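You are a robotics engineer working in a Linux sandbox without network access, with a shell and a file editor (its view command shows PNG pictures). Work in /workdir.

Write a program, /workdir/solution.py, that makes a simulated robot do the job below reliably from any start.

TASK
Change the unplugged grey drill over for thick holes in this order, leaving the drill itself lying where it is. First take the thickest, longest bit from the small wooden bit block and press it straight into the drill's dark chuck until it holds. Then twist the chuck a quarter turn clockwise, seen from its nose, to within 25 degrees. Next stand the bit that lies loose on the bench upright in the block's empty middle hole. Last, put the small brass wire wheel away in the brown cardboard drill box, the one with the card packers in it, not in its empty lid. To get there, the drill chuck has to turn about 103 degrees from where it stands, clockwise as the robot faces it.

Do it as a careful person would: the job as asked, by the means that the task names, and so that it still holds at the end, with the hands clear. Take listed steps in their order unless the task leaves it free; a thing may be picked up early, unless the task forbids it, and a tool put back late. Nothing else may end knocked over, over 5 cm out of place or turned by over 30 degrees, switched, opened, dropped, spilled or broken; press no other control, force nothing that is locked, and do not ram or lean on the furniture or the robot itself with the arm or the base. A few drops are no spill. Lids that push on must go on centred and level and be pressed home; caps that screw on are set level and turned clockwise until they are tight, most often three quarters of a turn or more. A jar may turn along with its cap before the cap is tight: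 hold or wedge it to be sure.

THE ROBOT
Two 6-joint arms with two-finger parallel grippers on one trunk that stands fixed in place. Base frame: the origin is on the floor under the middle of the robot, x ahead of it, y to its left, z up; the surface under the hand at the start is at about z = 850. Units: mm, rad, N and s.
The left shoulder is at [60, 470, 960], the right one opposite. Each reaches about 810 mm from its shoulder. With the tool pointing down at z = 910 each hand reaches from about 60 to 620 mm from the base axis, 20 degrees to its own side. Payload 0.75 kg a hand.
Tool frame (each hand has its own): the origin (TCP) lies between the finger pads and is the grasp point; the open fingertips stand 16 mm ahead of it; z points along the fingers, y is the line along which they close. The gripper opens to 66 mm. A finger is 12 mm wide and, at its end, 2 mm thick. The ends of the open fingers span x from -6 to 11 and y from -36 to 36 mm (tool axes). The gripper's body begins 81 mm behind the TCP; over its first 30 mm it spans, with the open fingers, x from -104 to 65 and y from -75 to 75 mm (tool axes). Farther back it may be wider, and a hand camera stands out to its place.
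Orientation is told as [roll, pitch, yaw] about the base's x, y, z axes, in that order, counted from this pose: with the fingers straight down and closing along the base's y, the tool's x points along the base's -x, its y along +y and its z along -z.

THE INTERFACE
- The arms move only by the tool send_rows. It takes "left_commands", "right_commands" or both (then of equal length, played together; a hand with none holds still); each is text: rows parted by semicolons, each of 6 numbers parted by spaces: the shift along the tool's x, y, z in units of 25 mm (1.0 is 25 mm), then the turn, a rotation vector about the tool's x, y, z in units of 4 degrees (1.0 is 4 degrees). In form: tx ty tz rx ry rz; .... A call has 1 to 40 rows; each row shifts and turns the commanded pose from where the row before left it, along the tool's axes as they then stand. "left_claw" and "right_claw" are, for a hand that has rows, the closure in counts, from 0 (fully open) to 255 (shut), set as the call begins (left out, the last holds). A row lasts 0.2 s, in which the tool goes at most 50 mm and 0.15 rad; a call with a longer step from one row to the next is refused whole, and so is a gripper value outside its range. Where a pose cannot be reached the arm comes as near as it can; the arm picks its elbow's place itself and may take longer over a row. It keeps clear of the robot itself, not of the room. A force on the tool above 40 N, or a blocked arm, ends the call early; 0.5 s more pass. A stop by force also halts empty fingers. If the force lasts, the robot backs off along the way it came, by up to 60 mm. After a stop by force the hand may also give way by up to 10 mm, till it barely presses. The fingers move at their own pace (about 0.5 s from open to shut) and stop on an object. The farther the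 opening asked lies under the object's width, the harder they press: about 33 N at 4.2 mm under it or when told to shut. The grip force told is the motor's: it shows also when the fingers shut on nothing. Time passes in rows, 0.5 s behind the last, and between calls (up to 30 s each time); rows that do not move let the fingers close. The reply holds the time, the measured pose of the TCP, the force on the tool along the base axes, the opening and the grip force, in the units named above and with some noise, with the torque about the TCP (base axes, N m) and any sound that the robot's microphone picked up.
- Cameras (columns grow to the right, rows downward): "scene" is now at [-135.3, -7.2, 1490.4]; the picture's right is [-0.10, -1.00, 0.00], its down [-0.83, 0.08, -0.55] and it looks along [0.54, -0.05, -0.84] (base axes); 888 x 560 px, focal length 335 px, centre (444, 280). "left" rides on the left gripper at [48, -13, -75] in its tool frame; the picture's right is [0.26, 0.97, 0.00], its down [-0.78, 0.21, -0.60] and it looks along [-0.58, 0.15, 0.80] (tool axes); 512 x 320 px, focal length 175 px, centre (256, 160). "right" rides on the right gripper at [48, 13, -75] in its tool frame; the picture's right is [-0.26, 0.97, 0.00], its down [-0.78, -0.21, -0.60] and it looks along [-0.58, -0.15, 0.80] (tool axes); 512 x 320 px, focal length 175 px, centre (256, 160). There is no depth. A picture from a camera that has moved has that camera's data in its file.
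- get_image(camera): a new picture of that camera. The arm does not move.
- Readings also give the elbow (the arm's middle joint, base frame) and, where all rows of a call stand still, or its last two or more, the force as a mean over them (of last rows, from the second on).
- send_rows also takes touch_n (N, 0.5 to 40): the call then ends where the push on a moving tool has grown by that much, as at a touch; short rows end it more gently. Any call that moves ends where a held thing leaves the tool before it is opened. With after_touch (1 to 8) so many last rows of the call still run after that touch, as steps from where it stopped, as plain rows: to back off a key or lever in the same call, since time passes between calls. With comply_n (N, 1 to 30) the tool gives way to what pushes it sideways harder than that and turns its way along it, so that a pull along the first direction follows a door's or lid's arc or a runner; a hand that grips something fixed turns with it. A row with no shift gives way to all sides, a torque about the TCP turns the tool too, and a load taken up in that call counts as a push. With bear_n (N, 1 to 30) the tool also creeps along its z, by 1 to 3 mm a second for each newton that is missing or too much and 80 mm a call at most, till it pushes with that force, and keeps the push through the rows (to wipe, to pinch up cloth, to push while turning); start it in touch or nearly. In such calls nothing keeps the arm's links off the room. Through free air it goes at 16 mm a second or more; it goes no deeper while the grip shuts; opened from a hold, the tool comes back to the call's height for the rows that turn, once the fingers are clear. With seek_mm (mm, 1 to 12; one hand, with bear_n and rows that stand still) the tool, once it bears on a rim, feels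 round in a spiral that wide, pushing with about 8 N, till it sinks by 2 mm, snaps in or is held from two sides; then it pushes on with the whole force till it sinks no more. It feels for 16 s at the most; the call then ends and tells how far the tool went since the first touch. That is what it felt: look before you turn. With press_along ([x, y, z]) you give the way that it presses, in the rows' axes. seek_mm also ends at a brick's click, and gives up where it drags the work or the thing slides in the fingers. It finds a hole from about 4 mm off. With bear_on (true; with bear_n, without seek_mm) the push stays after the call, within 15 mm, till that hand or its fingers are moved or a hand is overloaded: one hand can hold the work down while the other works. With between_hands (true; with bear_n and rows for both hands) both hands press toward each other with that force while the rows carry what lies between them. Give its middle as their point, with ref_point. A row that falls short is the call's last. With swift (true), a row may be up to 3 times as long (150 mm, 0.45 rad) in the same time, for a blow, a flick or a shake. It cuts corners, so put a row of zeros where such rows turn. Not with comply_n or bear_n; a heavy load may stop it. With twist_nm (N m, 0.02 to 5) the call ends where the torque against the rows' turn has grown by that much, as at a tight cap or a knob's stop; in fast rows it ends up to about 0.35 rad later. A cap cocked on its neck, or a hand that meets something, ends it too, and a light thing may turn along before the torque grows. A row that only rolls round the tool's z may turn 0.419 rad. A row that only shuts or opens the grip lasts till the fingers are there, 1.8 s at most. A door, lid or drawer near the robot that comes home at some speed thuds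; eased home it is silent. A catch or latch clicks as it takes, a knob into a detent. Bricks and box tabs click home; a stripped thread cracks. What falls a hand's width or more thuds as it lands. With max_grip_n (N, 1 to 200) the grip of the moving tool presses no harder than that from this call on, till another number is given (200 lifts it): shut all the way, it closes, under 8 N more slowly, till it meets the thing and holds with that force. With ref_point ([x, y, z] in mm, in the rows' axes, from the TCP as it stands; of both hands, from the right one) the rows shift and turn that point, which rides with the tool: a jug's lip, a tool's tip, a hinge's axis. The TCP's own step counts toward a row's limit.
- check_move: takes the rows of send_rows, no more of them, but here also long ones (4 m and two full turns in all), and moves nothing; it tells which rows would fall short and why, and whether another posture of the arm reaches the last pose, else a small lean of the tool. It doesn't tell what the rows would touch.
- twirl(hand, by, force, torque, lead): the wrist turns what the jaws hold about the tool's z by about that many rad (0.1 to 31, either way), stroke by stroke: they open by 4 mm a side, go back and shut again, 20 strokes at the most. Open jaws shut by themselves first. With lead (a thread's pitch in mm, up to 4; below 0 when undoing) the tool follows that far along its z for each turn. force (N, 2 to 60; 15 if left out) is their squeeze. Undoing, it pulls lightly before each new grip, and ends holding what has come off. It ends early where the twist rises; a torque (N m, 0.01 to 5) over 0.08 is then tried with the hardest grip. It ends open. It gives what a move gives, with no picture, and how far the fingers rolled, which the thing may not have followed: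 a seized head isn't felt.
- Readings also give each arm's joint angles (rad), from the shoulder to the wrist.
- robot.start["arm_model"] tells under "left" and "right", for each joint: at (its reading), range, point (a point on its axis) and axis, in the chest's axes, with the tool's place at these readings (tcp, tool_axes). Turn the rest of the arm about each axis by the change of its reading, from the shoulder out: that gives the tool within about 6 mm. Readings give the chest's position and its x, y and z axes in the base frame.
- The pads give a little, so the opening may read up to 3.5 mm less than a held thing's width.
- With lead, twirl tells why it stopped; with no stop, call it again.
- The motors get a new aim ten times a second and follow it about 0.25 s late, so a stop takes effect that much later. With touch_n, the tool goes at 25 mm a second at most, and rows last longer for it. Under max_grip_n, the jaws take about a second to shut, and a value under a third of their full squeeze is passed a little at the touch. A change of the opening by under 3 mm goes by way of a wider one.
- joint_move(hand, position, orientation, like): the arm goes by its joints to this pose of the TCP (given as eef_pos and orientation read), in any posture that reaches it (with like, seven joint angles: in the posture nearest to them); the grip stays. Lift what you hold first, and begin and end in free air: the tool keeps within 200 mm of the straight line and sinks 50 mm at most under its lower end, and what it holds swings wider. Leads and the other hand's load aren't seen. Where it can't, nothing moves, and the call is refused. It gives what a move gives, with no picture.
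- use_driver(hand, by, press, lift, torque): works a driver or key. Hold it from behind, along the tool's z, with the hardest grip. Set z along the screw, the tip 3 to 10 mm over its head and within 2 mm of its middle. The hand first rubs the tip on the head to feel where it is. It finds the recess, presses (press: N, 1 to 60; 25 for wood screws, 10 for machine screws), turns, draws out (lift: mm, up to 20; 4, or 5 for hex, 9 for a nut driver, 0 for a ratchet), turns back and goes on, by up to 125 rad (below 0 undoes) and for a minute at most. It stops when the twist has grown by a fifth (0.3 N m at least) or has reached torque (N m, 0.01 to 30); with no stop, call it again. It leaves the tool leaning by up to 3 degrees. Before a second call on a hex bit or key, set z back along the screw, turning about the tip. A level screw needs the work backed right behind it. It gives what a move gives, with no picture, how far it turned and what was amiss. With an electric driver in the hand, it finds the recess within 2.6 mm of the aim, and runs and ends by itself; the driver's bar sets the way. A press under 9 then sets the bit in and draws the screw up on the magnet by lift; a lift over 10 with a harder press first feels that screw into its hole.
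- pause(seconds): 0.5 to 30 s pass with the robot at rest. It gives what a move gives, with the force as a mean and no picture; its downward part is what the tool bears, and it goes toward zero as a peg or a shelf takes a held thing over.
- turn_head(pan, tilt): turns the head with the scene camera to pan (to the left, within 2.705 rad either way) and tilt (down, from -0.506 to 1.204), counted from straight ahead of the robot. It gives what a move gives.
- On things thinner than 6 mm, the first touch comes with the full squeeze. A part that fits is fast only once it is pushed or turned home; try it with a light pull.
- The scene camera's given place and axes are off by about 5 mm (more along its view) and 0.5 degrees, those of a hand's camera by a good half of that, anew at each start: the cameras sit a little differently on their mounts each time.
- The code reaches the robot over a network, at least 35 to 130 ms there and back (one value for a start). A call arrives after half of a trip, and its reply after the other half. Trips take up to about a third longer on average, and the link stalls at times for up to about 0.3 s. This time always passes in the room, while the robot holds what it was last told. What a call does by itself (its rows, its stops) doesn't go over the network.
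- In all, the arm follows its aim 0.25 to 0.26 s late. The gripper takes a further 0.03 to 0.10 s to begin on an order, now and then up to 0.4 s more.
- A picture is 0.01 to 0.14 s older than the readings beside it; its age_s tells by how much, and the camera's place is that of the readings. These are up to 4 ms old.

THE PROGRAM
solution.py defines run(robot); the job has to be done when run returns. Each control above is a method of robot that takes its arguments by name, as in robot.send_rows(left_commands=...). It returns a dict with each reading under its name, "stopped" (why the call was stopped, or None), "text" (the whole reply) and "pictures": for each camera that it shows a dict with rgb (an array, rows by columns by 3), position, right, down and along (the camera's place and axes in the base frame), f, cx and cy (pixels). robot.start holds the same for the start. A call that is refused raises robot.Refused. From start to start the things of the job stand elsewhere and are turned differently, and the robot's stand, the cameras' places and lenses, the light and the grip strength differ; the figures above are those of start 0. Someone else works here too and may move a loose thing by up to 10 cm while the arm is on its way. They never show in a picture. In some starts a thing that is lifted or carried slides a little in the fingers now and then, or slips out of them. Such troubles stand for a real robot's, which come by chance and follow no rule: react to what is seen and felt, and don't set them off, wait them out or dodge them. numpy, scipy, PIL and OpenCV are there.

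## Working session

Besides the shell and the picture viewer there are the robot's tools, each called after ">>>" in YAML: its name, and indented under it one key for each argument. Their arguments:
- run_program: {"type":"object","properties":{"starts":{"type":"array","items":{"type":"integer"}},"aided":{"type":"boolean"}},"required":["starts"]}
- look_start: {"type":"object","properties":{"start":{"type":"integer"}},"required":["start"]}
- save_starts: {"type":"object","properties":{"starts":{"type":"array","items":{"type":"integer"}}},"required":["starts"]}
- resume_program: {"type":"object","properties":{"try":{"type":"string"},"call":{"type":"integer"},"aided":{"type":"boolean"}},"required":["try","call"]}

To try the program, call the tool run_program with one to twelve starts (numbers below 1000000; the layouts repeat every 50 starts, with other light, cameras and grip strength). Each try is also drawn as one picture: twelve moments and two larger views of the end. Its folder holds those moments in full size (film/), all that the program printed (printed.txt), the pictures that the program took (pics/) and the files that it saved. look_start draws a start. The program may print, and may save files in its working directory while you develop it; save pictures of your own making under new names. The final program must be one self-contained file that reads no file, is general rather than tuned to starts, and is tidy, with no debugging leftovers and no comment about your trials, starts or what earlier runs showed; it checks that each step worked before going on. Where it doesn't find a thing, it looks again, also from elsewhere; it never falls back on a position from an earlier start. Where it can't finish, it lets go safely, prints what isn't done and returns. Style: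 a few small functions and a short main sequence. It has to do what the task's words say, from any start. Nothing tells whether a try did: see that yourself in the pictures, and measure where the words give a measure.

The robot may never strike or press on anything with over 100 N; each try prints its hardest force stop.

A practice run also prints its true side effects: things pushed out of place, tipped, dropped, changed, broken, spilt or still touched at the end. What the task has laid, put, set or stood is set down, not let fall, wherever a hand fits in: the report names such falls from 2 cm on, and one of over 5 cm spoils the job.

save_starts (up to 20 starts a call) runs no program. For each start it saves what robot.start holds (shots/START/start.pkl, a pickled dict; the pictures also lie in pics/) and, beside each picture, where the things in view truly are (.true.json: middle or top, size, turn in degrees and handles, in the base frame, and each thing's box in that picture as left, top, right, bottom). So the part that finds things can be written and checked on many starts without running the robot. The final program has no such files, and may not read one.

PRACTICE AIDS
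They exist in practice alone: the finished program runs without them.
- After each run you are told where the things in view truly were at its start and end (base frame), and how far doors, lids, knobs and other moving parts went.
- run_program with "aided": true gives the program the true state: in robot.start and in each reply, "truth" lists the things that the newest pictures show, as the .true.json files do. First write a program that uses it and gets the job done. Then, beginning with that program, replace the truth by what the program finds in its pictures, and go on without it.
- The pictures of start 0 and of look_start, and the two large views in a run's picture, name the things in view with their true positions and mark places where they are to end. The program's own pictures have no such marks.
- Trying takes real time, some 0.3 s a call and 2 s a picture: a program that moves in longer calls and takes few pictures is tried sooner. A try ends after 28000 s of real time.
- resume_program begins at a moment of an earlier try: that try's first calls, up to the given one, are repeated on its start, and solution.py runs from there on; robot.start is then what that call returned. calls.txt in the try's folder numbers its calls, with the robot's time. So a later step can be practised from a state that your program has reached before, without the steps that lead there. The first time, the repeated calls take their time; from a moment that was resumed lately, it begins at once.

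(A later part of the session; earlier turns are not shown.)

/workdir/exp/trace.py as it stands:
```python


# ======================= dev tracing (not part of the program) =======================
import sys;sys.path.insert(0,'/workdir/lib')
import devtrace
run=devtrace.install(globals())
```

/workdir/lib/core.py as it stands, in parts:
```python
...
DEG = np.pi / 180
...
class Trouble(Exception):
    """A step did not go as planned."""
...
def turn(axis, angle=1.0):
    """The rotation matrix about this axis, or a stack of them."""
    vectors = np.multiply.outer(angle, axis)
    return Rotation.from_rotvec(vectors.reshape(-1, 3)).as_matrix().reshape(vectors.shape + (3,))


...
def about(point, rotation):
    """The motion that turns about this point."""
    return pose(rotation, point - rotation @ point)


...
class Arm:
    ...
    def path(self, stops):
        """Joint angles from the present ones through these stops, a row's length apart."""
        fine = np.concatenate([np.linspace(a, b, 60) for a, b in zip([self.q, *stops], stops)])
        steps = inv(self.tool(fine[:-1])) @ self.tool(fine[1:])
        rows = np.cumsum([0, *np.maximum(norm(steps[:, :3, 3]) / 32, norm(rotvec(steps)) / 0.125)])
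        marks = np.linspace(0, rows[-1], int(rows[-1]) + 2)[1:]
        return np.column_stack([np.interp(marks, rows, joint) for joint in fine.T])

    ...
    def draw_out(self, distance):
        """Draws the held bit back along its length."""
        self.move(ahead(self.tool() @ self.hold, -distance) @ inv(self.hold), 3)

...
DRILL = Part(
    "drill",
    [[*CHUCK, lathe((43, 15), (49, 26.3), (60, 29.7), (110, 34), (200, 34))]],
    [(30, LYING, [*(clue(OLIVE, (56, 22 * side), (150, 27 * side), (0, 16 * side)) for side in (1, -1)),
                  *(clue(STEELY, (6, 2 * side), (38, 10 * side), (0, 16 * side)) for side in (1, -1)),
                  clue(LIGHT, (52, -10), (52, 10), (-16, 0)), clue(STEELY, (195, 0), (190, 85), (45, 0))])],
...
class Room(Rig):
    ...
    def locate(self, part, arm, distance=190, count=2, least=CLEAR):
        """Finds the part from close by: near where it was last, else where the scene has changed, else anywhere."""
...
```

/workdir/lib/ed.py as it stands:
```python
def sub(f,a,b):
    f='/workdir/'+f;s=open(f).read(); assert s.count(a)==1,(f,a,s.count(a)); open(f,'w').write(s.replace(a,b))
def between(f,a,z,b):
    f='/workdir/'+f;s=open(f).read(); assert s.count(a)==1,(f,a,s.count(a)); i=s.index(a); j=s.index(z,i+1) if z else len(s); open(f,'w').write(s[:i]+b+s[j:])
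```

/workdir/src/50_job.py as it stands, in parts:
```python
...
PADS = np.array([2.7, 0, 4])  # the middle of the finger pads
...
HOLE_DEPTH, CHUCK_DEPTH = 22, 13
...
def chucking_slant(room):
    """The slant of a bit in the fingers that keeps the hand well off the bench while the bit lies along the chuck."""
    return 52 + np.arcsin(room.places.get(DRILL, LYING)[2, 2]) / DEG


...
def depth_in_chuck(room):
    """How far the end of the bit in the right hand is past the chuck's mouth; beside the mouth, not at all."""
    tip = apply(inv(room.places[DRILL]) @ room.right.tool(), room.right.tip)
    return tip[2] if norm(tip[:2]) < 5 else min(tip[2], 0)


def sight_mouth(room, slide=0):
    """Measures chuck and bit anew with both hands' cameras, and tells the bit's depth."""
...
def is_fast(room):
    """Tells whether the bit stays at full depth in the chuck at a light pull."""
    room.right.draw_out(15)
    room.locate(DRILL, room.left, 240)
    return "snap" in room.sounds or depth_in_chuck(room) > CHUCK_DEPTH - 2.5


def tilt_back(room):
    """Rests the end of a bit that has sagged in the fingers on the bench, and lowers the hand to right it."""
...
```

```bash
cd /workdir && cat src/20_view.py src/30_parts.py
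```

```text
# ----------------------------------------------------------------- cameras

def proper(axes):
    return Rotation.from_matrix(axes).as_matrix()


def camera_pose(picture):
    axes = np.column_stack([picture["right"], picture["down"], picture["along"]])
    return pose(proper(axes), picture["position"])


def blur(image, sigma):
    return cv2.GaussianBlur(image, None, sigma)


def sample(image, pixels, method=cv2.INTER_LINEAR):
    """The image at these pixels, which come in rows and columns; zero outside of it."""
    return cv2.remap(image, np.float32(pixels), None, method)


class View:
    """A picture with the pose of its camera."""

    def __init__(self, picture, arm, arms):
        self.rgb, self.arm, self.f = np.asarray(picture["rgb"]), arm, picture["f"]
        self.lens = np.array([[self.f, 0, picture["cx"] - 0.5], [0, self.f, picture["cy"] - 0.5], Z])
        self.told = camera_pose(picture)
        self.pose = arm.tool() @ arm.eye() if arm else self.told
        self.hands = {each: (each.q, each.width) for each in arms}
        self.matches = None

    @property
    def place(self):
        return self.pose[:3, 3]

    def project(self, points):
        seen = (np.asarray(points) - self.place) @ self.pose[:3, :3] @ self.lens.T
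        return np.where(seen[..., 2:] > 5, seen[..., :2] / np.maximum(seen[..., 2:], 5), -1e3)

    def hit(self, pixels, height=BENCH):
        """Where the rays through these pixels reach the given height."""
        rays = np.insert(np.asarray(pixels, float), 2, 1, axis=-1) @ (self.pose[:3, :3] @ inv(self.lens)).T
        return self.place + rays * (height - self.place[2]) / rays[..., 2:]

    def from_above(self, image, height=BENCH):
        """The image laid onto a level plane, one pixel to a millimetre: columns are x, rows y."""
        plane = np.column_stack([X, Y, np.append(AREA_CORNER, height) - self.place])
        warp = self.lens @ self.pose[:3, :3].T @ plane
        flat = cv2.warpPerspective(image, warp, AREA_SIZE, flags=cv2.INTER_LINEAR | cv2.WARP_INVERSE_MAP)
        rows, columns = np.ogrid[:AREA_SIZE[1], :AREA_SIZE[0]]
        flat[warp[2, 0] * columns + warp[2, 1] * rows + warp[2, 2] <= 0] = 0
        return flat

    def riding(self, arm):
        """This view as seen from that arm's tool frame."""
        view = copy(self)
        view.free, view.pose = self.free, inv(arm.tool(self.hands[arm][0])) @ self.pose
        return view

    def cover(self, pieces):
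        """The pixels that these convex pieces take up."""
        mask = np.zeros(self.rgb.shape[:2], np.uint8)
        for piece in pieces:
            in_front = piece[(piece - self.place) @ self.pose[:3, 2] > 5]
            if len(in_front):
                cv2.fillConvexPoly(mask, cv2.convexHull(np.int32(self.project(in_front).round())), 1)
        return mask

    @cached_property
    def free(self):
        """One where the robot does not hide the room, else zero."""
        hidden = self.cover(piece for arm, state in self.hands.items()
                            for piece in arm.pieces(*state)[:4 if arm is self.arm else None])
        return np.float32(cv2.erode(1 - hidden, np.ones((7, 7)), borderValue=0))

    @property
    @lru_cache(16)
    def shades(self):
        """Lightness and two colour differences, scaled so that edges count alike in all three."""
        red, green, blue = cv2.split(np.sqrt(np.float32(self.rgb) + 4))
        return cv2.merge([green, 4 * (red - green), 3 * (green - blue)])

    @property
    @lru_cache(16)
    def tints(self):
        """How olive, light, steely and edgy each pixel is, the bench being zero."""
        red, green, blue = cv2.split(blur(np.float32(self.rgb), 0.6))
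        edges = norm(np.hypot(*np.gradient(blur(self.shades, 0.6), axis=(0, 1))))
        tints = cv2.merge([25 * (green - (red + blue) / 2) / (red + 15), 2 * np.log(green + 10),
                           8 * (1.08 * green - red) / (blur(red, 8) + 15), 2 * edges / (blur(edges, 4) + 0.2)])
        return tints - np.median(tints[red > 1.4 * blue + 6], axis=0)

    def grain(self):
        """Features of the bench's surface: their places, pixels and descriptors."""
        red, blue = self.rgb[..., 0].astype(float), self.rgb[..., 2]
        brown = cv2.morphologyEx(np.uint8(red > 1.4 * blue + 6), cv2.MORPH_CLOSE, np.ones((3, 3)))
        mask = cv2.erode(self.from_above(brown), np.ones((9, 9)))
        grey = self.from_above(cv2.cvtColor(self.rgb, cv2.COLOR_RGB2GRAY))
        keys, descriptors = cv2.SIFT_create(contrastThreshold=0.01).detectAndCompute(grey, mask)
        places = np.array([[*(key.pt + AREA_CORNER), BENCH] for key in keys]).reshape(-1, 3)
        return places, self.project(places), descriptors


class Rig:
    """Both arms and the scene camera, calibrated against each other."""

    SCENE_SPREAD = np.repeat([5, 0.01], 3)
    ARM_SPREAD = np.repeat([4, 0.01, 0.015, 0.06, 3, 0.005], 3)

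    def __init__(self, robot):
        self.robot, self.sounds = robot, ""
        self.arms = self.left, self.right = Arm(robot, "left", self.call), Arm(robot, "right", self.call)
        self.errors = np.zeros(42)
        self.views = []
        self.reference = self.reference_grain = None

    def call(self, control, **arguments):
        """Works a control, and notes the readings and sounds in its reply."""
        try:
            reply = getattr(self.robot, control)(**arguments)
        except self.robot.Refused as refusal:
            raise Trouble(refusal) from None
        for arm in self.arms:
            if arm.name + "_eef_pos" in reply:
                arm.note(reply)
        self.sounds += reply.get("heard", "")
        return reply

    def picture(self, arm=None):
        camera = arm.name if arm else "scene"
        self.views.append(View(self.call("get_image", camera=camera)["pictures"][camera], arm, self.arms))
        return self.views[-1]

    def scene(self):
        view = self.picture()
        if self.reference is None:
            self.reference, self.reference_grain = view, view.grain()
        view.pose = self.reference.pose
        return view

    def look(self, arm):
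        """A picture from a hand at rest, which also betters the calibration."""
        self.call("pause", seconds=0.5)
        view = self.picture(arm)
        if self.match(view):
            self.calibrate()
        return view

    def match(self, view):
        """Pairs the bench's grain in a hand's picture with that in the scene picture."""
        places, pixels, descriptors = view.grain()
        known_places, known_pixels, known = self.reference_grain
        if len(places) < 20:
            return False
        pairs = np.array([(a.queryIdx, a.trainIdx) for a, b in cv2.BFMatcher().knnMatch(descriptors, known, k=2)
                          if a.distance < 0.8 * b.distance
                          and norm(places[a.queryIdx] - known_places[a.trainIdx]) < 120])
        if len(pairs) < 20:
            return False
        agree = cv2.findHomography(places[pairs[:, 0], :2], known_places[pairs[:, 1], :2], cv2.RANSAC, 1.5)[1]
        pairs = pairs[agree.ravel() > 0]
        if len(pairs) < 20:
            return False
        pairs = pairs[::len(pairs) // 150 + 1]
        view.matches = pixels[pairs[:, 0]], known_pixels[pairs[:, 1]]
        return True

    def assume(self, errors):
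        """Places all views by these errors, which count in units of their usual spread."""
        scene = errors[:6] * self.SCENE_SPREAD
        for view in self.views:
            if view.arm is None:
                view.pose = self.reference.told @ pose(turn(scene[3:]), scene[:3])
        for arm, own in (self.left, errors[6:24]), (self.right, errors[24:]):
            arm.errors = own * self.ARM_SPREAD
            views = [view for view in self.views if view.arm is arm]
            if views:
                cameras = arm.tool(np.array([view.hands[arm][0] for view in views])) @ arm.eye()
                for view, camera in zip(views, cameras):
                    view.pose = camera

    def calibrate(self):
        """Finds the errors with which all pictures agree on the bench's grain."""
        def misfit(errors):
            self.assume(errors)
            gaps = [errors]
            for view in self.views:
                if view.matches:
                    seen = view.hit(view.matches[0])
                    noise = np.hypot(0.4, 0.2 * norm(seen - view.place) ** 2 / (view.place[2] - BENCH) / view.f)
                    gap = (seen - self.reference.hit(view.matches[1]))[:, :2] / noise[:, None]
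                    gaps.append((gap / (1 + gap ** 2) ** 0.25).ravel())
            return np.concatenate(gaps)

        self.errors = least_squares(misfit, self.errors, method="lm", ftol=1e-4, max_nfev=1500).x
        self.assume(self.errors)


# ------------------------------------------------------------------- parts

OLIVE, LIGHT, STEELY, EDGY = range(4)
FAINT, CLEAR, STARK = 0.14, 0.22, 0.33  # grades of clearness: the less is known of a place, the more is asked
LYING, LEANING, HANGING = (axes_from(heading(0, slope * DEG), Z) for slope in (0, 30, -127))
REVERSED = pose(turn(X, np.pi), 0)


def clue(tint, start, end, reach):
    """Seen from above, there is more of this tint along a line than at some reach from it."""
    line = np.linspace(start, end, 6)
    return tint, line, line + reach


def ring_clue(tint, radius, other, squash=1.0, arc=(0, 330)):
    """Seen from above, there is more of this tint at one radius than at the other."""
    ring = heading(np.linspace(*arc, 12) * DEG)[:, :2] * (squash, 1)
    return tint, radius * ring, other * ring


class Part:
    """A thing to be found.

    shapes: groups of convex pieces; the edge of each group shows in a picture.
    rests: the ways it can rest, each as height, axes and clues.
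    spread: how far it may be shifted and turned, in its own axes, from where the clues put it.
    fluff: convex pieces that take up room but show no edge.
    veil: the radius of a disc at z = 0 that hides the edges behind it.
    """

    def __init__(self, name, shapes, rests, spread, fluff=(), veil=0):
        self.name, self.shapes, self.rests, self.spread, self.veil = name, shapes, rests, np.array(spread), veil
        self.points = np.concatenate([piece for shape in (*shapes, fluff) for piece in shape])
        self.middle = (self.points.min(axis=0) + self.points.max(axis=0)) / 2


def drill_bit(name, radius, length):
    """A bit whose origin is the end of its shank, with z pointing out of that end."""
    shank = lathe((0, 0.97 * radius), (-29, 0.97 * radius))
    flutes = lathe((-29, 0.9 * radius), (3 - length, 0.9 * radius), (-length, 0.3))
    clues = [clue(STEELY, (-4, 0), (8 - length, 0), (0, side * (radius + 3))) for side in (1, -1)]
    clues += [clue(STEELY, (-6, -1), (-16, 1), (22, 0)), clue(STEELY, (6 - length, -1), (16 - length, 1), (-22, 0))]
    part = Part(name, [[shank, flutes]], [(radius, LYING, clues)], (0.3, 3, 4, 0.05, 0.003, 0))
    part.radius, part.length = radius, length
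    return part


THICK_BIT = drill_bit("thick bit", 4, 106)
LOOSE_BIT = drill_bit("loose bit", 3, 94)
THIN_BIT = drill_bit("thin bit", 2, 82)
CHUCK = [lathe((0, 8.7), (6.5, 8.7)), lathe((6.5, 12.1), (15.5, 12.1)), lathe((15.5, 16.7), (43, 16.3))]
DRILL = Part(
    "drill",
    [[*CHUCK, lathe((43, 15), (49, 26.3), (60, 29.7), (110, 34), (200, 34))]],
    [(30, LYING, [*(clue(OLIVE, (56, 22 * side), (150, 27 * side), (0, 16 * side)) for side in (1, -1)),
                  *(clue(STEELY, (6, 2 * side), (38, 10 * side), (0, 16 * side)) for side in (1, -1)),
                  clue(LIGHT, (52, -10), (52, 10), (-16, 0)), clue(STEELY, (195, 0), (190, 85), (45, 0))])],
    (6, 3, 6, 0.04, 0.07, 0))
NOSE = Part("chuck", [CHUCK, [lathe((0, 8.7), (0, 8.7))]], [], (1, 1, 1, 0.005, 0.005, 0))
BLOCK = Part(
    "bit block",
    [[brick((-60, 60), (-20, 20), (-30, 0), 6)], [brick((-60, 60), (-20, 20), (0, 0))],
     [brick((-3.5, 3.5), (-3.5, 3.5), (0, 0))], [lathe((0, 1.7), (60, 1.7)) - 42 * X]],
    [(30, np.eye(3), [*(clue(LIGHT, (-52, 14 * side), (52, 14 * side), (0, 16 * side)) for side in (1, -1)),
                      *(clue(LIGHT, (54 * side, -14), (54 * side, 14), (16 * side, 0)) for side in (1, -1)),
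                      clue(OLIVE, (-52, -10), (52, -10), (0, 50))])],
    (4, 4, 0.5, 0.003, 0.003, 0.05))
BRISTLES = [ring_clue(OLIVE, 19, 32, arc=(0, 165)), ring_clue(OLIVE, 19, 32, arc=(180, 345)),
            ring_clue(OLIVE, 19, 5), ring_clue(STEELY, 7, 32)]
WHEEL = Part(
    "wire wheel",
    [[lathe((5.5, 13.2), (5.5, 13.2))], [lathe((-5.5, 13.2), (-5.5, 13.2)), lathe((-5.5, 3), (-41.5, 3))]],
    [(41.5, np.eye(3), BRISTLES), (7, REVERSED[:3, :3], BRISTLES),
     (23.5, LEANING, [*(clue(OLIVE, (-4, 16 * side), (4, 20 * side), (0, 15 * side)) for side in (1, -1)),
                      *(clue(STEELY, (-21, 0), (-35, 0), (0, 12 * side)) for side in (1, -1)),
                      ring_clue(OLIVE, 19, 60, squash=0.5)])],
    (3, 3, 2, 0.04, 0.02, 0), [lathe((-2, 24), (2, 24))], veil=23)
WALLS = np.array([point for point in brick((-104, 104), (-124, 124), (-74, 0), 8)
                  if abs(point[0]) == 104 or abs(point[1]) == 124])
BOX = Part(
    "drill box",
    [[WALLS[WALLS[:, 2] == 0]], [WALLS]],
    [(74, np.eye(3), [*(clue(EDGY, (-90, 124 * side), (90, 124 * side), (0, -10 * side)) for side in (1, -1)),
                      *(clue(EDGY, (104 * side, -110), (104 * side, 110), (-10 * side, 0)) for side in (1, -1))])],
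    (3, 3, 1, 0.003, 0.003, 0.03), [brick((-104, 104), (-124, 124), (-74, -74))])


# ------------------------------------------------------------------ seeing

ACROSS = np.arange(-20, 20.1, 0.25)  # the pixels across an outline at which its edge is sought


def chart(views, grid):
    """The tints at these points, from all views, the sharpest counting most."""
    total, weights = 0, 1e-6
    for view in views:
        pixels = view.project(grid)
        sharpness = view.f * (view.place - grid)[..., 2] / norm(view.place - grid) ** 2
        weight = (sample(view.free, pixels) * np.clip(sharpness, 0, 0.5) ** 2)[..., None]
        total, weights = total + weight * sample(view.tints, pixels), weights + weight
    return np.float32(total / weights)


def candidates(part, views, before=(), near=None, count=6):
    """The poses on the bench that best meet the part's clues, leaving out what was there before."""
    found, pad = [], 125
    low, high = ((200, -570), (740, 570)) if near is None else (near[:2] - 170, near[:2] + 170)
    xs, ys = (np.arange(first - 2 * pad, last + 2 * pad, 2) for first, last in zip(low, high))
    for height, axes, clues in part.rests:
        grid = np.stack(np.meshgrid(xs, ys, BENCH + height), axis=-1)[:, :, 0]
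        tints = (chart(views, grid) - chart(before, grid)).transpose(2, 0, 1).copy()
        grid = grid[pad:-pad, pad:-pad]
        windows = np.lib.stride_tricks.sliding_window_view(tints, grid.shape[:2], axis=(1, 2))
        for yaw in np.arange(0, 360, 4) * DEG:
            score = 1
            for tint, *lines in clues:
                more, less = np.int32(np.round(np.array(lines) @ turn(Z, yaw)[:2, :2].T / 2)) + pad
                contrast = sum(np.tanh(windows[tint, a[1], a[0]] - windows[tint, b[1], b[0]])
                               for a, b in zip(more, less))
                score = score * np.maximum(contrast / len(more), 0)
            best = np.unravel_index(score.argmax(), score.shape)
            found.append((score[best] ** (1 / len(clues)), pose(turn(Z, yaw) @ axes, grid[best])))
    kept = []
    for score, place in sorted(found, key=lambda entry: -entry[0]):
        if all(norm((place - other)[:3, 3]) > 25 or norm(rotvec(place @ inv(other))) > 2.5 for _, other in kept):
            kept.append((score, place))
    return kept[:count]


def tumbles(part, place, eye):
    """Other poses of a fallen part that look much like this one from afar."""
    if part is WHEEL:
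        spot = place[:3, 3] + (eye - place[:3, 3]) * (BENCH + 23 - place[2, 3]) / (eye[2] - place[2, 3])
        return pose(turn(Z, np.arange(0, 360, 15) * DEG) @ LEANING, spot)
    if part not in (THICK_BIT, LOOSE_BIT):
        return []
    ends, rises = apply(place, [0 * Z, -part.length * Z]), product(range(0, 61, 12), repeat=2)
    raised = [ends + (eye - ends) * (rise / (eye - ends)[:, 2])[:, None] for rise in rises]
    return [ahead(pose(axes_from(a - b, Z), (a + b) / 2), part.length / 2) for a, b in raised]


def outline(part, place, view):
    """Points of the part that make its edges in this view, and the edges' normals in the picture."""
    points, normals = [np.zeros((0, 3))], [np.zeros((0, 2))]
    for shape in part.shapes:
        rims = [rim(piece, place, view) for piece in shape]
        for own, (rim_points, rim_normals, _) in enumerate(rims):
            pixels, shown = view.project(apply(place, rim_points)), np.ones(len(rim_points), bool)
            for other, (_, _, sides) in enumerate(rims):
                shown &= other == own or (pixels @ sides[:, :2].T + sides[:, 2]).max(axis=1) > 0.3
            points.append(rim_points[shown])
            normals.append(rim_normals[shown])
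    points, eye = np.concatenate(points), apply(inv(place), view.place)
    crossings = points + (eye - points) * points[:, 2:] / (points - eye)[:, 2:]
    shown = (points[:, 2] * eye[2] > 0) | (norm(crossings) >= part.veil)
    return points[shown], np.concatenate(normals)[shown]


def rim(piece, place, view):
    """Points round a convex piece as the view has it, their normals, and the lines of its sides."""
    pixels = view.project(apply(place, piece))
    near = np.abs(pixels - view.lens[:2, 2]).max(axis=1) < 900
    if near.sum() < 4:
        return np.zeros((0, 3)), np.zeros((0, 2)), Z[None]
    corners = cv2.convexHull(np.float32(pixels[near]), returnPoints=False).ravel()
    corners = piece[near][[*corners, corners[0]]]
    pixels = view.project(apply(place, corners))
    lengths = norm(np.diff(pixels, axis=0)) + 1e-9
    normals = np.diff(pixels, axis=0)[:, ::-1] * (1, -1) / lengths[:, None]
    along = np.interp(np.arange(0.7, lengths.sum(), 2.5), [0, *lengths.cumsum()], np.arange(len(corners)))
    side = along.astype(int)
    points = corners[side] + (along - side)[:, None] * np.diff(corners, axis=0)[side]
    return points, normals[side], np.column_stack([normals, -(normals * pixels[1:]).sum(axis=1)])


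def varied(place, change):
    return place @ pose(turn(change[..., 3:]), change[..., :3])


def profiles(part, place, view):
    """The picture's edge strength across each outline point, and how these points shift with the pose."""
    points, normals = outline(part, place, view)
    pixels = np.array([view.project(apply(other, points)) for other in varied(place, 1e-4 * np.eye(7, 6))])
    shifts = ((pixels[:6] - pixels[6]) * normals).sum(axis=-1).T / 1e-4
    lines = pixels[6][:, None] + ACROSS[:, None] * normals[:, None]
    if not len(lines):
        return np.zeros((0, len(ACROSS))), shifts
    sideways = normals[:, None, ::-1] * (1, -1)
    shades = sum(sample(view.shades, lines + step * sideways, cv2.INTER_CUBIC) for step in (-1.5, -0.5, 0.5, 1.5))
    free = sample(view.free, lines)
    slopes = ndimage.gaussian_filter1d(shades, 1.5, axis=1, order=1) * free[..., None]
    edges, reddening = norm(slopes), slopes[..., 1]
    outside = np.roll(ndimage.uniform_filter1d(edges, 12, axis=1), -11, axis=1)
    strength = (1.4 * edges + 0.6 * reddening) / (ndimage.gaussian_filter1d(edges, 6, axis=1) + 2 * outside + 0.6)
    shown = free[:, len(ACROSS) // 2] > 0.5
    return np.where(free > 0.5, strength - 0.35, 0)[shown], shifts[shown]


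def climb(score, best, scatter):
    """The peak of a rugged score near best: by drawing ever closer tries, then along each axis."""
    chance = np.random.default_rng(0)
    for _ in range(8):
        tries = chance.multivariate_normal(best, scatter, 300)
        steps = tries[np.argsort(-score(tries))[:25]] - best
        best, scatter = best + steps.mean(axis=0), 0.8 * steps.T @ steps / len(steps) + 0.2 * scatter
    for axis in np.eye(len(best)):
        tries = best + np.outer(np.linspace(-1.3, 1.3, 81) ** 3, axis)
        best = tries[score(tries).argmax()]
    return best


def fit(part, guess, views, spread=None):
    """The pose near the guess at which the part's outlines lie best on the edges in the views."""
    def score(tries):
        columns = np.clip((tries - change) * spread @ shifts.T * 4 + len(ACROSS) / 2, 0, len(ACROSS) - 1)
        return strength[np.arange(len(strength)), columns.astype(int)].sum(axis=1) - 0.5 * norm(tries) ** 2

    spread, change = part.spread if spread is None else np.array(spread), np.zeros(6)
    for softness, scatter in (8, 1), (3, 0.1), (1, 0.01):
        place = varied(guess, change * spread)
        strength, shifts = map(np.concatenate, zip(*(profiles(part, place, view) for view in views)))
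        strength = ndimage.gaussian_filter1d(strength, softness, axis=1)
        change = climb(score, change, scatter * np.eye(6))
    return varied(guess, change * spread)


def clearness(part, place, views):
    """How well the outlines lie on edges: near zero by chance, near one for a true pose."""
    strength = np.concatenate([profiles(part, place, view)[0][:, len(ACROSS) // 2] for view in views])
    return strength.sum() / (len(strength) + 5)


def right_way_round(part, place, views):
    """A bit's pose or its reverse: the one with the shank where the looks change less along the bit."""
    ends, unrest = (place, ahead(place, -part.length) @ REVERSED), np.zeros(2)
    for view in views:
        across = part.radius * unit(np.cross(place[:3, 2], place[:3, 3] - view.place))
        strips = [view.project(apply(end, span(-4 * Z, -26 * Z, 0.5)) + span(-across, across, 1)[:, None])
                  for end in ends]
        if all(sample(view.free, strip).min() > 0.5 for strip in strips):
            shades = np.array([sample(view.shades, strip) for strip in strips])
            unrest += norm(ndimage.gaussian_filter1d(shades, 4, axis=2, order=1)).mean(axis=(1, 2))
    if unrest.max() <= 1.2 * unrest.min():
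        raise Trouble(f"the ends of the {part.name} cannot be told apart")
    return ends[unrest.argmin()]
```

```bash
cd /workdir && cat src/40_room.py; cat tools/build.sh; cat tools/s.sh
```

```text
# -------------------------------------------------------------------- room

class Room(Rig):
    """What is known of the things on the bench, and how the hands get about among them."""

    PARK = (250, 450, 0, 0, 0)
    SURVEY = [(330, 400, 0, 20, 0), (460, 380, -60, 0, 20), (480, 230, -170, 20, 0), (390, 80, -150, 15, 0),
              (290, 200, -110, -15, -15), (280, 50, -30, -10, 0), (330, 250, 30, 0, -20)]
    SIGHT = axes_from(Z - 0.15 * X, X)  # where a hand's camera sees past its fingers

    def __init__(self, robot):
        super().__init__(robot)
        self.places = {}  # the pose of each part that is not in a hand
        self.seated = set()  # the bits that have been put into their holders
        self.before = self.home = None  # the scene after the last step, and the drill's first place
        self.bare = self.clutter = self.cord = np.zeros((0, 3))
        self.front = 0  # the x of the bench's edge
        self.twisted = 0  # how far the chuck has been turned
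        self.chance = np.random.default_rng(0)

    def other(self, arm):
        return self.left if arm is self.right else self.right

    def high_pose(self, arm, x, y, yaw, pitch, roll):
        """A pose well above the bench, mirrored for the right arm."""
        side = 1 if arm is self.left else -1
        axes = Rotation.from_euler("xyz", [side * roll, pitch, side * yaw], degrees=True).as_matrix()
        return pose(axes @ Arm.FINGERS_DOWN, (x, side * y, BENCH + 225))

    def obstacles(self, arm, but=None):
        other = self.other(arm)
        things = self.points_of(set(self.places) - {but})
        load = [apply(other.tool(), piece) for piece in other.load()]
        return cKDTree(np.concatenate([self.clutter, self.cord, *things, *load, *other.pieces(other.q, other.width)]))

    def clearances(self, pieces, tools, obstacles):
        """How far each piece of a hand is from the obstacles and the bench, at each of these poses."""
        result = []
        for piece in pieces:
            points = piece @ tools[:, :3, :3].transpose(0, 2, 1) + tools[:, None, :3, 3]
            bench = np.maximum(points[..., 2] - BENCH, self.front - points[..., 0])
            result.append(np.minimum(obstacles.query(points, distance_upper_bound=50)[0], bench).min(axis=1))
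        return np.array(result)

    def choose(self, options, opening=None, but=None):
        """Of options (cost, arm, poses, ...) the one that is cheapest, with reach and clearance counted in."""
        obstacles = {arm: self.obstacles(arm, but) for arm in self.arms}
        ranked = []
        for cost, arm, tools, *rest in options:
            q = arm.joints(np.array(tools))
            slack = arm.slack(q).min()
            if slack > 0.02 and np.abs(np.diff(q, axis=0)).max(initial=0) < 1:
                strain = 7 * max(1 - slack / 0.35, 0) ** 2 + 0.1 * norm(q[0] - arm.q)
                ranked.append((cost + strain, arm, np.array(tools), *rest))
        least, best = 150, None
        for cost, arm, tools, *rest in sorted(ranked, key=lambda option: option[0]):
            if cost < least:
                pieces = arm.hand(opening or arm.width) + arm.load()
                cost += 10 * np.exp(-self.clearances(pieces, tools, obstacles[arm]).min(axis=1) / 6).sum()
            if cost < least:
                least, best = cost, (arm, tools, *rest)
        if best is None:
            raise OutOfReach("no pose is both within reach and clear")
        return best

    def travel(self, arm, goal):
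        """Goes to the goal by the joints, the shoulder raised on the way as needed; if stopped, a little way back."""
        obstacles, pieces = self.obstacles(arm), arm.hand(arm.width) + arm.load()
        start, end, up = arm.q, arm.joints(goal), -np.eye(6)[1]
        least, best = np.inf, None
        for first, last in sorted(product((0, 0.12, 0.25, 0.45), repeat=2), key=sum):
            path, cost = arm.path([start + first * up, end + last * up, end]), first + last
            if cost < least:
                cost += 5 * np.exp(-self.clearances(pieces, arm.tool(path), obstacles).min(axis=0)[:-1] / 10).sum()
            if cost < least:
                least, best = cost, path
        try:
            arm.follow(best)
        except Trouble:
            arm.follow(np.array([start, *best[:norm(best - arm.q).argmin()]])[:-4:-1])
            raise

    def park(self, arm):
        self.travel(arm, self.high_pose(arm, *self.PARK))

    def survey(self):
        """Looks over the whole bench with all three cameras."""
        for arm in self.arms:
            self.park(arm)
            arm.relax()
        self.call("turn_head", pan=0, tilt=0.9)
        views = [self.scene()]
        for arm in self.arms:
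            for stop in self.SURVEY:
                arm.follow(arm.path([arm.joints(self.high_pose(arm, *stop))]))
                views.append(self.look(arm))
            self.park(arm)
        if min(sum(view.arm is arm for view in self.views if view.matches) for arm in self.arms) < 4:
            raise Trouble("the bench's grain cannot be made out")
        self.bare = np.concatenate([view.hit(view.matches[0]) for view in self.views if view.matches])
        self.front = np.percentile(self.bare[:, 0], 0.3) - 20
        return views

    def points_of(self, parts):
        return [apply(place, part.points) for part, place in self.places.items() if part in parts]

    def remoteness(self, points, parts=()):
        """How far the points are, seen from above, from bare bench or from these parts."""
        return cKDTree(np.concatenate([self.bare, *self.points_of(parts)])[:, :2]).query(points[:, :2])[0]

    def map_clutter(self):
        """Takes whatever is far from both bare bench and known things to be tall clutter."""
        cells = brick((self.front + 50, 900), (-850, 850), (BENCH, BENCH + 200), 25)
        unknown = cells[self.remoteness(cells, self.places) > 75]
        self.clutter = cells[cKDTree(unknown).query(cells)[0] < 45]

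    def map_cord(self):
        """Finds the cells of space that look like cord from every side."""
        grid = np.float32(np.mgrid[200:800:5, -600:400:5, BENCH + 5:BENCH + 200:5].transpose(1, 2, 3, 0))
        thin = empty = 0
        for view in self.views:
            likeness = cv2.dilate(np.minimum(blur(view.tints[..., OLIVE], 0.7), view.tints[..., STEELY] + 0.3), None)
            narrow = likeness - cv2.morphologyEx(likeness, cv2.MORPH_OPEN, np.ones((17, 17)))
            pixels = view.project(grid.reshape(len(grid), -1, 3))
            empty = empty + sample(view.free * np.clip(2.5 * (1 - likeness), 0, 1), pixels)
            thin = thin + sample(view.free * (narrow > 0.7), pixels)
        cord = ((thin > 2.5) & (empty < 0.95)).reshape(grid.shape[:3])
        strands = ndimage.label(ndimage.binary_dilation(cord), np.ones((3, 3, 3)))[0]
        cord = grid[cord & (np.bincount(strands[cord], minlength=strands.max() + 1) > 60)[strands]]
        things = cKDTree(np.concatenate([self.clutter, *self.points_of(self.places)]))
        self.cord = cord[(things.query(cord)[0] > 10) & (self.remoteness(cord, [DRILL]) < 60)]

    def inspect(self, arm, point, distance, count=2, taken=(), elevations=(50, 65, 80)):
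        """Looks at a point from several sides, other than those already taken."""
        views, taken = [], list(taken)
        for _ in range(count):
            options = []
            for azimuth, elevation, spin in product(range(0, 360, 30), elevations, range(10, 360, 45)):
                side = heading(azimuth * DEG, elevation * DEG)
                axes = axes_from(-side, heading(spin * DEG)) @ self.SIGHT.T
                alike = sum(np.exp(-3 * norm(side - other) ** 2) for other in taken)
                tool = pose(axes, point + distance * side - axes @ arm.mount[:3, 3])
                options.append((2 * alike + 0.2 * self.chance.random(), arm, [tool]))
            self.travel(arm, self.choose(options)[1][0])
            views.append(self.look(arm))
            taken.append(unit(views[-1].place - point))
        return views

    def on_ledge(self, views):
        """Where the wheel seems to hang, should it have rolled over the bench's front edge."""
        spots = span(-650 * Y, 650 * Y, 2) + (self.front - 14, 0, BENCH - 25)
        olive = ndimage.uniform_filter1d(chart(views, spots[None])[0, :, OLIVE], 5)
        flanks = np.minimum(np.roll(olive, 9) - np.roll(olive, 17), np.roll(olive, -9) - np.roll(olive, -17))
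        return np.tanh(flanks.max()), pose(HANGING, spots[flanks.argmax()])

    def search(self, part, views, guesses, spread=None):
        """Notes the part at the place that these views show best, of guesses that come with a score."""
        self.places.pop(part, None)
        others = cKDTree(np.concatenate([self.clutter, *self.points_of(self.places)]))
        most = 0.45 * CLEAR
        for score, guess in guesses + ([self.on_ledge(views)] if part is WHEEL else []):
            points = apply(guess, part.points)
            shown = sum(sample(view.free, view.project(points[None])).mean() for view in views)
            if score > most and shown > 0.7 * len(views[:2]) and self.remoteness(points, [BOX]).min() < 40:
                place = fit(part, guess, views, spread)
                score *= clearness(part, place, views)
                if score > most and np.median(others.query(apply(place, part.points))[0]) > 3:
                    most, self.places[part] = score, place
        return part in self.places

    def search_near(self, part, views):
        """Looks for the part round its last place, be it moved or fallen."""
        last = self.places[part]
        spot = apply(last, part.middle)
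        if self.search(part, views, candidates(part, views, near=spot)) and self.confirm(part, views, least=STARK):
            return
        fallen = [(0.7, guess) for guess in tumbles(part, last, self.reference.place)]
        fallen += [(score, guess) for view in views for score, place in candidates(part, [view], near=spot)
                   for guess in tumbles(part, place, view.place)]
        self.search(part, views, fallen, (4, 4, 6, 0.07, 0.06, 0))

    def confirm(self, part, views, spread=None, least=CLEAR):
        """Refines the part's place, and tells whether the views, the last of them too, show it there."""
        place = fit(part, self.places[part], views, spread)
        seen = min(clearness(part, place, views), 1.5 * clearness(part, place, views[-1:])) > least
        if seen:
            self.places[part] = place
        return seen

    def locate(self, part, arm, distance=190, count=2, least=CLEAR):
        """Finds the part from close by: near where it was last, else where the scene has changed, else anywhere."""
        last = self.places.get(part)
        for scope in "near", "wider", "changed", "anywhere":
            if scope in ("changed", "anywhere"):
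                views, before = ([self.overview()], [self.before]) if scope == "changed" else (self.survey(), [])
                self.search(part, views, candidates(part, views, before))
            elif last is not None:
                self.places[part] = last
            for again in False, True:
                if part not in self.places:
                    break
                away = distance + 70 if scope == "wider" and not again else distance
                try:
                    views = self.inspect(arm, apply(self.places[part], part.middle), away, count)
                except OutOfReach:
                    break
                if self.confirm(part, views, least=CLEAR if scope == "anywhere" else least):
                    return views
                if not again:
                    self.search_near(part, views)
            self.places.pop(part, None)
        if last is not None:
            self.places[part] = last
        raise Trouble(f"the {part.name} is nowhere to be seen")

    def overview(self):
        """A scene picture with both arms out of the way."""
        for arm in self.arms:
            self.park(arm)
        return self.scene()

#!/bin/bash
# build.sh [exp/x.py] : program (+ experiment) + tracing;  build.sh final : program alone
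cd /workdir; cat src/[0-9]*.py > lib/core.py
if [ "$1" = final ]; then cp lib/core.py solution.py; else cat lib/core.py $1 exp/trace.py > solution.py; fi; python3 -m py_compile solution.py
#!/bin/bash
# s.sh RUNNO : one-screen summary of each start
for d in /workdir/runs/$1_*; do r=$(basename $d); echo "== $r"; /workdir/tools/o.sh $r | grep -E "Trying|DONE|done|END|heard|stopped|layout|Error|IS_FAST" | sed -e 's/DONE \([a-z_]*\) .*/\1/' -e 's/^Trying[^:]*: /! /' | tr '\n' ';' | cut -c1-900; echo; done
```

```bash
cd /workdir && python3 - <<'E'
import sys; sys.path.insert(0,'lib')
from ed import *
f='src/50_job.py'
between(f,'def is_fast(room):','def tilt_back(room):','''def is_fast(room):
    """Tells whether the bit has reached its full depth in the chuck and stays in at a light pull."""
    pressed = depth_in_chuck(room)
    room.right.draw_out(15)
    room.locate(DRILL, room.left, 240)
    pulled = depth_in_chuck(room)
    return pulled > CHUCK_DEPTH - 5.5 and max(pressed, pulled) > CHUCK_DEPTH - 3


def sag(room):
    """The angle by which the thick bit has pivoted in the fingers since it was taken."""
    return chucking_slant(room) * DEG - np.arccos(room.right.hold[2, 2])


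''')
E
sed -n '/^def is_fast/,/^def chuck_grip/p' src/50_job.py; cat lib/ed.py
```

```text
def is_fast(room):
    """Tells whether the bit has reached its full depth in the chuck and stays in at a light pull."""
    pressed = depth_in_chuck(room)
    room.right.draw_out(15)
    room.locate(DRILL, room.left, 240)
    pulled = depth_in_chuck(room)
    return pulled > CHUCK_DEPTH - 5.5 and max(pressed, pulled) > CHUCK_DEPTH - 3


def sag(room):
    """The angle by which the thick bit has pivoted in the fingers since it was taken."""
    return chucking_slant(room) * DEG - np.arccos(room.right.hold[2, 2])


def tilt_back(room):
    """Rests the end of a bit that has sagged in the fingers on the bench, and lowers the hand to right it."""
    arm, chuck = room.right, room.places[DRILL]
    sag = chucking_slant(room) * DEG - np.arccos(arm.hold[2, 2])
    if sag < 10 * DEG:
        return
    hold, end = about(PADS, turn(Y, sag)) @ arm.hold, np.append(apply(chuck, -30 * Z)[:2], BENCH + 2)
    goal = pose(axes_from(chuck[:3, 2] - 0.45 * Z, Z), end) @ inv(hold)
    touch = shifted(goal, end - apply(goal, arm.tip))
    room.travel(arm, shifted(touch, 30 * Z))
    arm.move(touch)
    arm.move(goal, 3)
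    arm.settle(goal, PADS, 1.5, 3)
    arm.hold = hold
    arm.move(shifted(goal, 30 * Z))


def ways_into_chuck(room):
    """The hand may be rolled about the chuck's axis, best by some 30 degrees."""
    stops = (-20, 6, 9), (3, 5, 9), (CHUCK_DEPTH,)
    for roll in np.arange(0, 50, 5) * DEG:
        tools = [at_mouth(room.right, room.places[DRILL], roll, *stop) for stop in stops]
        yield (roll - 0.5) ** 2, room.right, tools, roll


def insert_thick_bit(room):
    """Brings the bit in the right hand home in the chuck and lets go."""
    arm = room.right
    room.locate(DRILL, room.left, 240)
    if room.home is None:
        room.home = room.places[DRILL]
    keep_drill_in_place(room, room.left)
    room.park(room.left)
    tilt_back(room)
    _, way, roll = room.choose(ways_into_chuck(room))
    room.travel(arm, way[0])
    gauge(room, 1)
    sight_mouth(room, slide=4)
    room.sounds = ""
    try:
        press_home(room, roll, find_mouth(room, roll))
    except Trouble:
        if "snap" not in room.sounds and not is_fast(room):
            raise
    room.seated.add(THICK_BIT)
    arm.grip(28)
    room.park(room.left)
    arm.withdraw()


def chuck_grip(drill, roll, lean, camera):
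def sub(f,a,b):
    f='/workdir/'+f;s=open(f).read(); assert s.count(a)==1,(f,a,s.count(a)); open(f,'w').write(s.replace(a,b))
def between(f,a,z,b):
    f='/workdir/'+f;s=open(f).read(); assert s.count(a)==1,(f,a,s.count(a)); i=s.index(a); j=s.index(z,i+1) if z else len(s); open(f,'w').write(s[:i]+b+s[j:])
```

```bash
cd /workdir && python3 - <<'E'
import sys; sys.path.insert(0,'lib')
from ed import *
f='src/50_job.py'
sub(f,'''    sag = chucking_slant(room) * DEG - np.arccos(arm.hold[2, 2])
    if sag < 10 * DEG:
        return
    hold, end = about(PADS, turn(Y, sag)) @ arm.hold, np.append''','''    hold, end = about(PADS, turn(Y, sag(room))) @ arm.hold, np.append''')
sub(f,'''    tilt_back(room)
    _, way, roll''','''    if sag(room) > 10 * DEG:
        tilt_back(room)
    _, way, roll''')
sub(f,'''    sight_mouth(room, slide=4)
    room.sounds = ""
''','''    sight_mouth(room, slide=4)
    if sag(room) > 13 * DEG:
        raise Trouble("the thick bit has sagged in the fingers")
    room.sounds = ""
''')
E
awk 'length>120' src/*.py; tools/build.sh exp/e10.py; rm -f /tmp/mock/out.txt; time timeout 550 python3 tools/mock.py 041_start195 >/tmp/mock_stdout 2>&1; tail -5 /tmp/mock_stdout; grep -E "Trying|DONE|done|Error" /tmp/mock/out.txt | head -30
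```

```text
Trying to press the thick bit into the chuck: the thick bit does not go home in the chuck
[ 173   201 cpu  33 v75] DONE chuck_thick_bit thick [ 492 -286  911] -1.0 0 drill [374 -73 877] 12.8  medium [ 316 -280  853] -90.0 90 drill [ 450 -285  865] -1.0 0 wire [270   2 874] -11.0 0
[ 210   254 cpu  38 v81] DONE twist_chuck thick [ 492 -286  911] -1.0 0 drill [374 -73 877] 12.8  medium [ 316 -280  853] -90.0 90 drill [ 450 -285  865] -1.0 0 wire [270   2 874] -11.0 0
[ 266   336 cpu  43 v93] DONE stand_loose_bit thick [ 492 -286  911] -1.0 0 drill [374 -73 877] 12.8  medium [ 316 -280  853] -90.0 90 drill [ 450 -285  865] -1.0 0 wire [270   2 874] -11.0 0
[ 307   390 cpu  46 v105] DONE box_wheel thick [ 492 -286  911] -1.0 0 drill [374 -73 877] 12.8  medium [ 316 -280  853] -90.0 90 drill [ 450 -285  865] -1.0 0 wire [270   2 874] -11.0 0
The job is done.
real	0m43.964s
user	0m45.042s
sys	0m1.061s
```

```bash
cd /workdir && tools/build.sh final && wc -l solution.py && cp solution.py /tmp/sol_048.py && rm -rf /tmp/src_048 && cp -r src /tmp/src_048
```

```text
1529 solution.py
```

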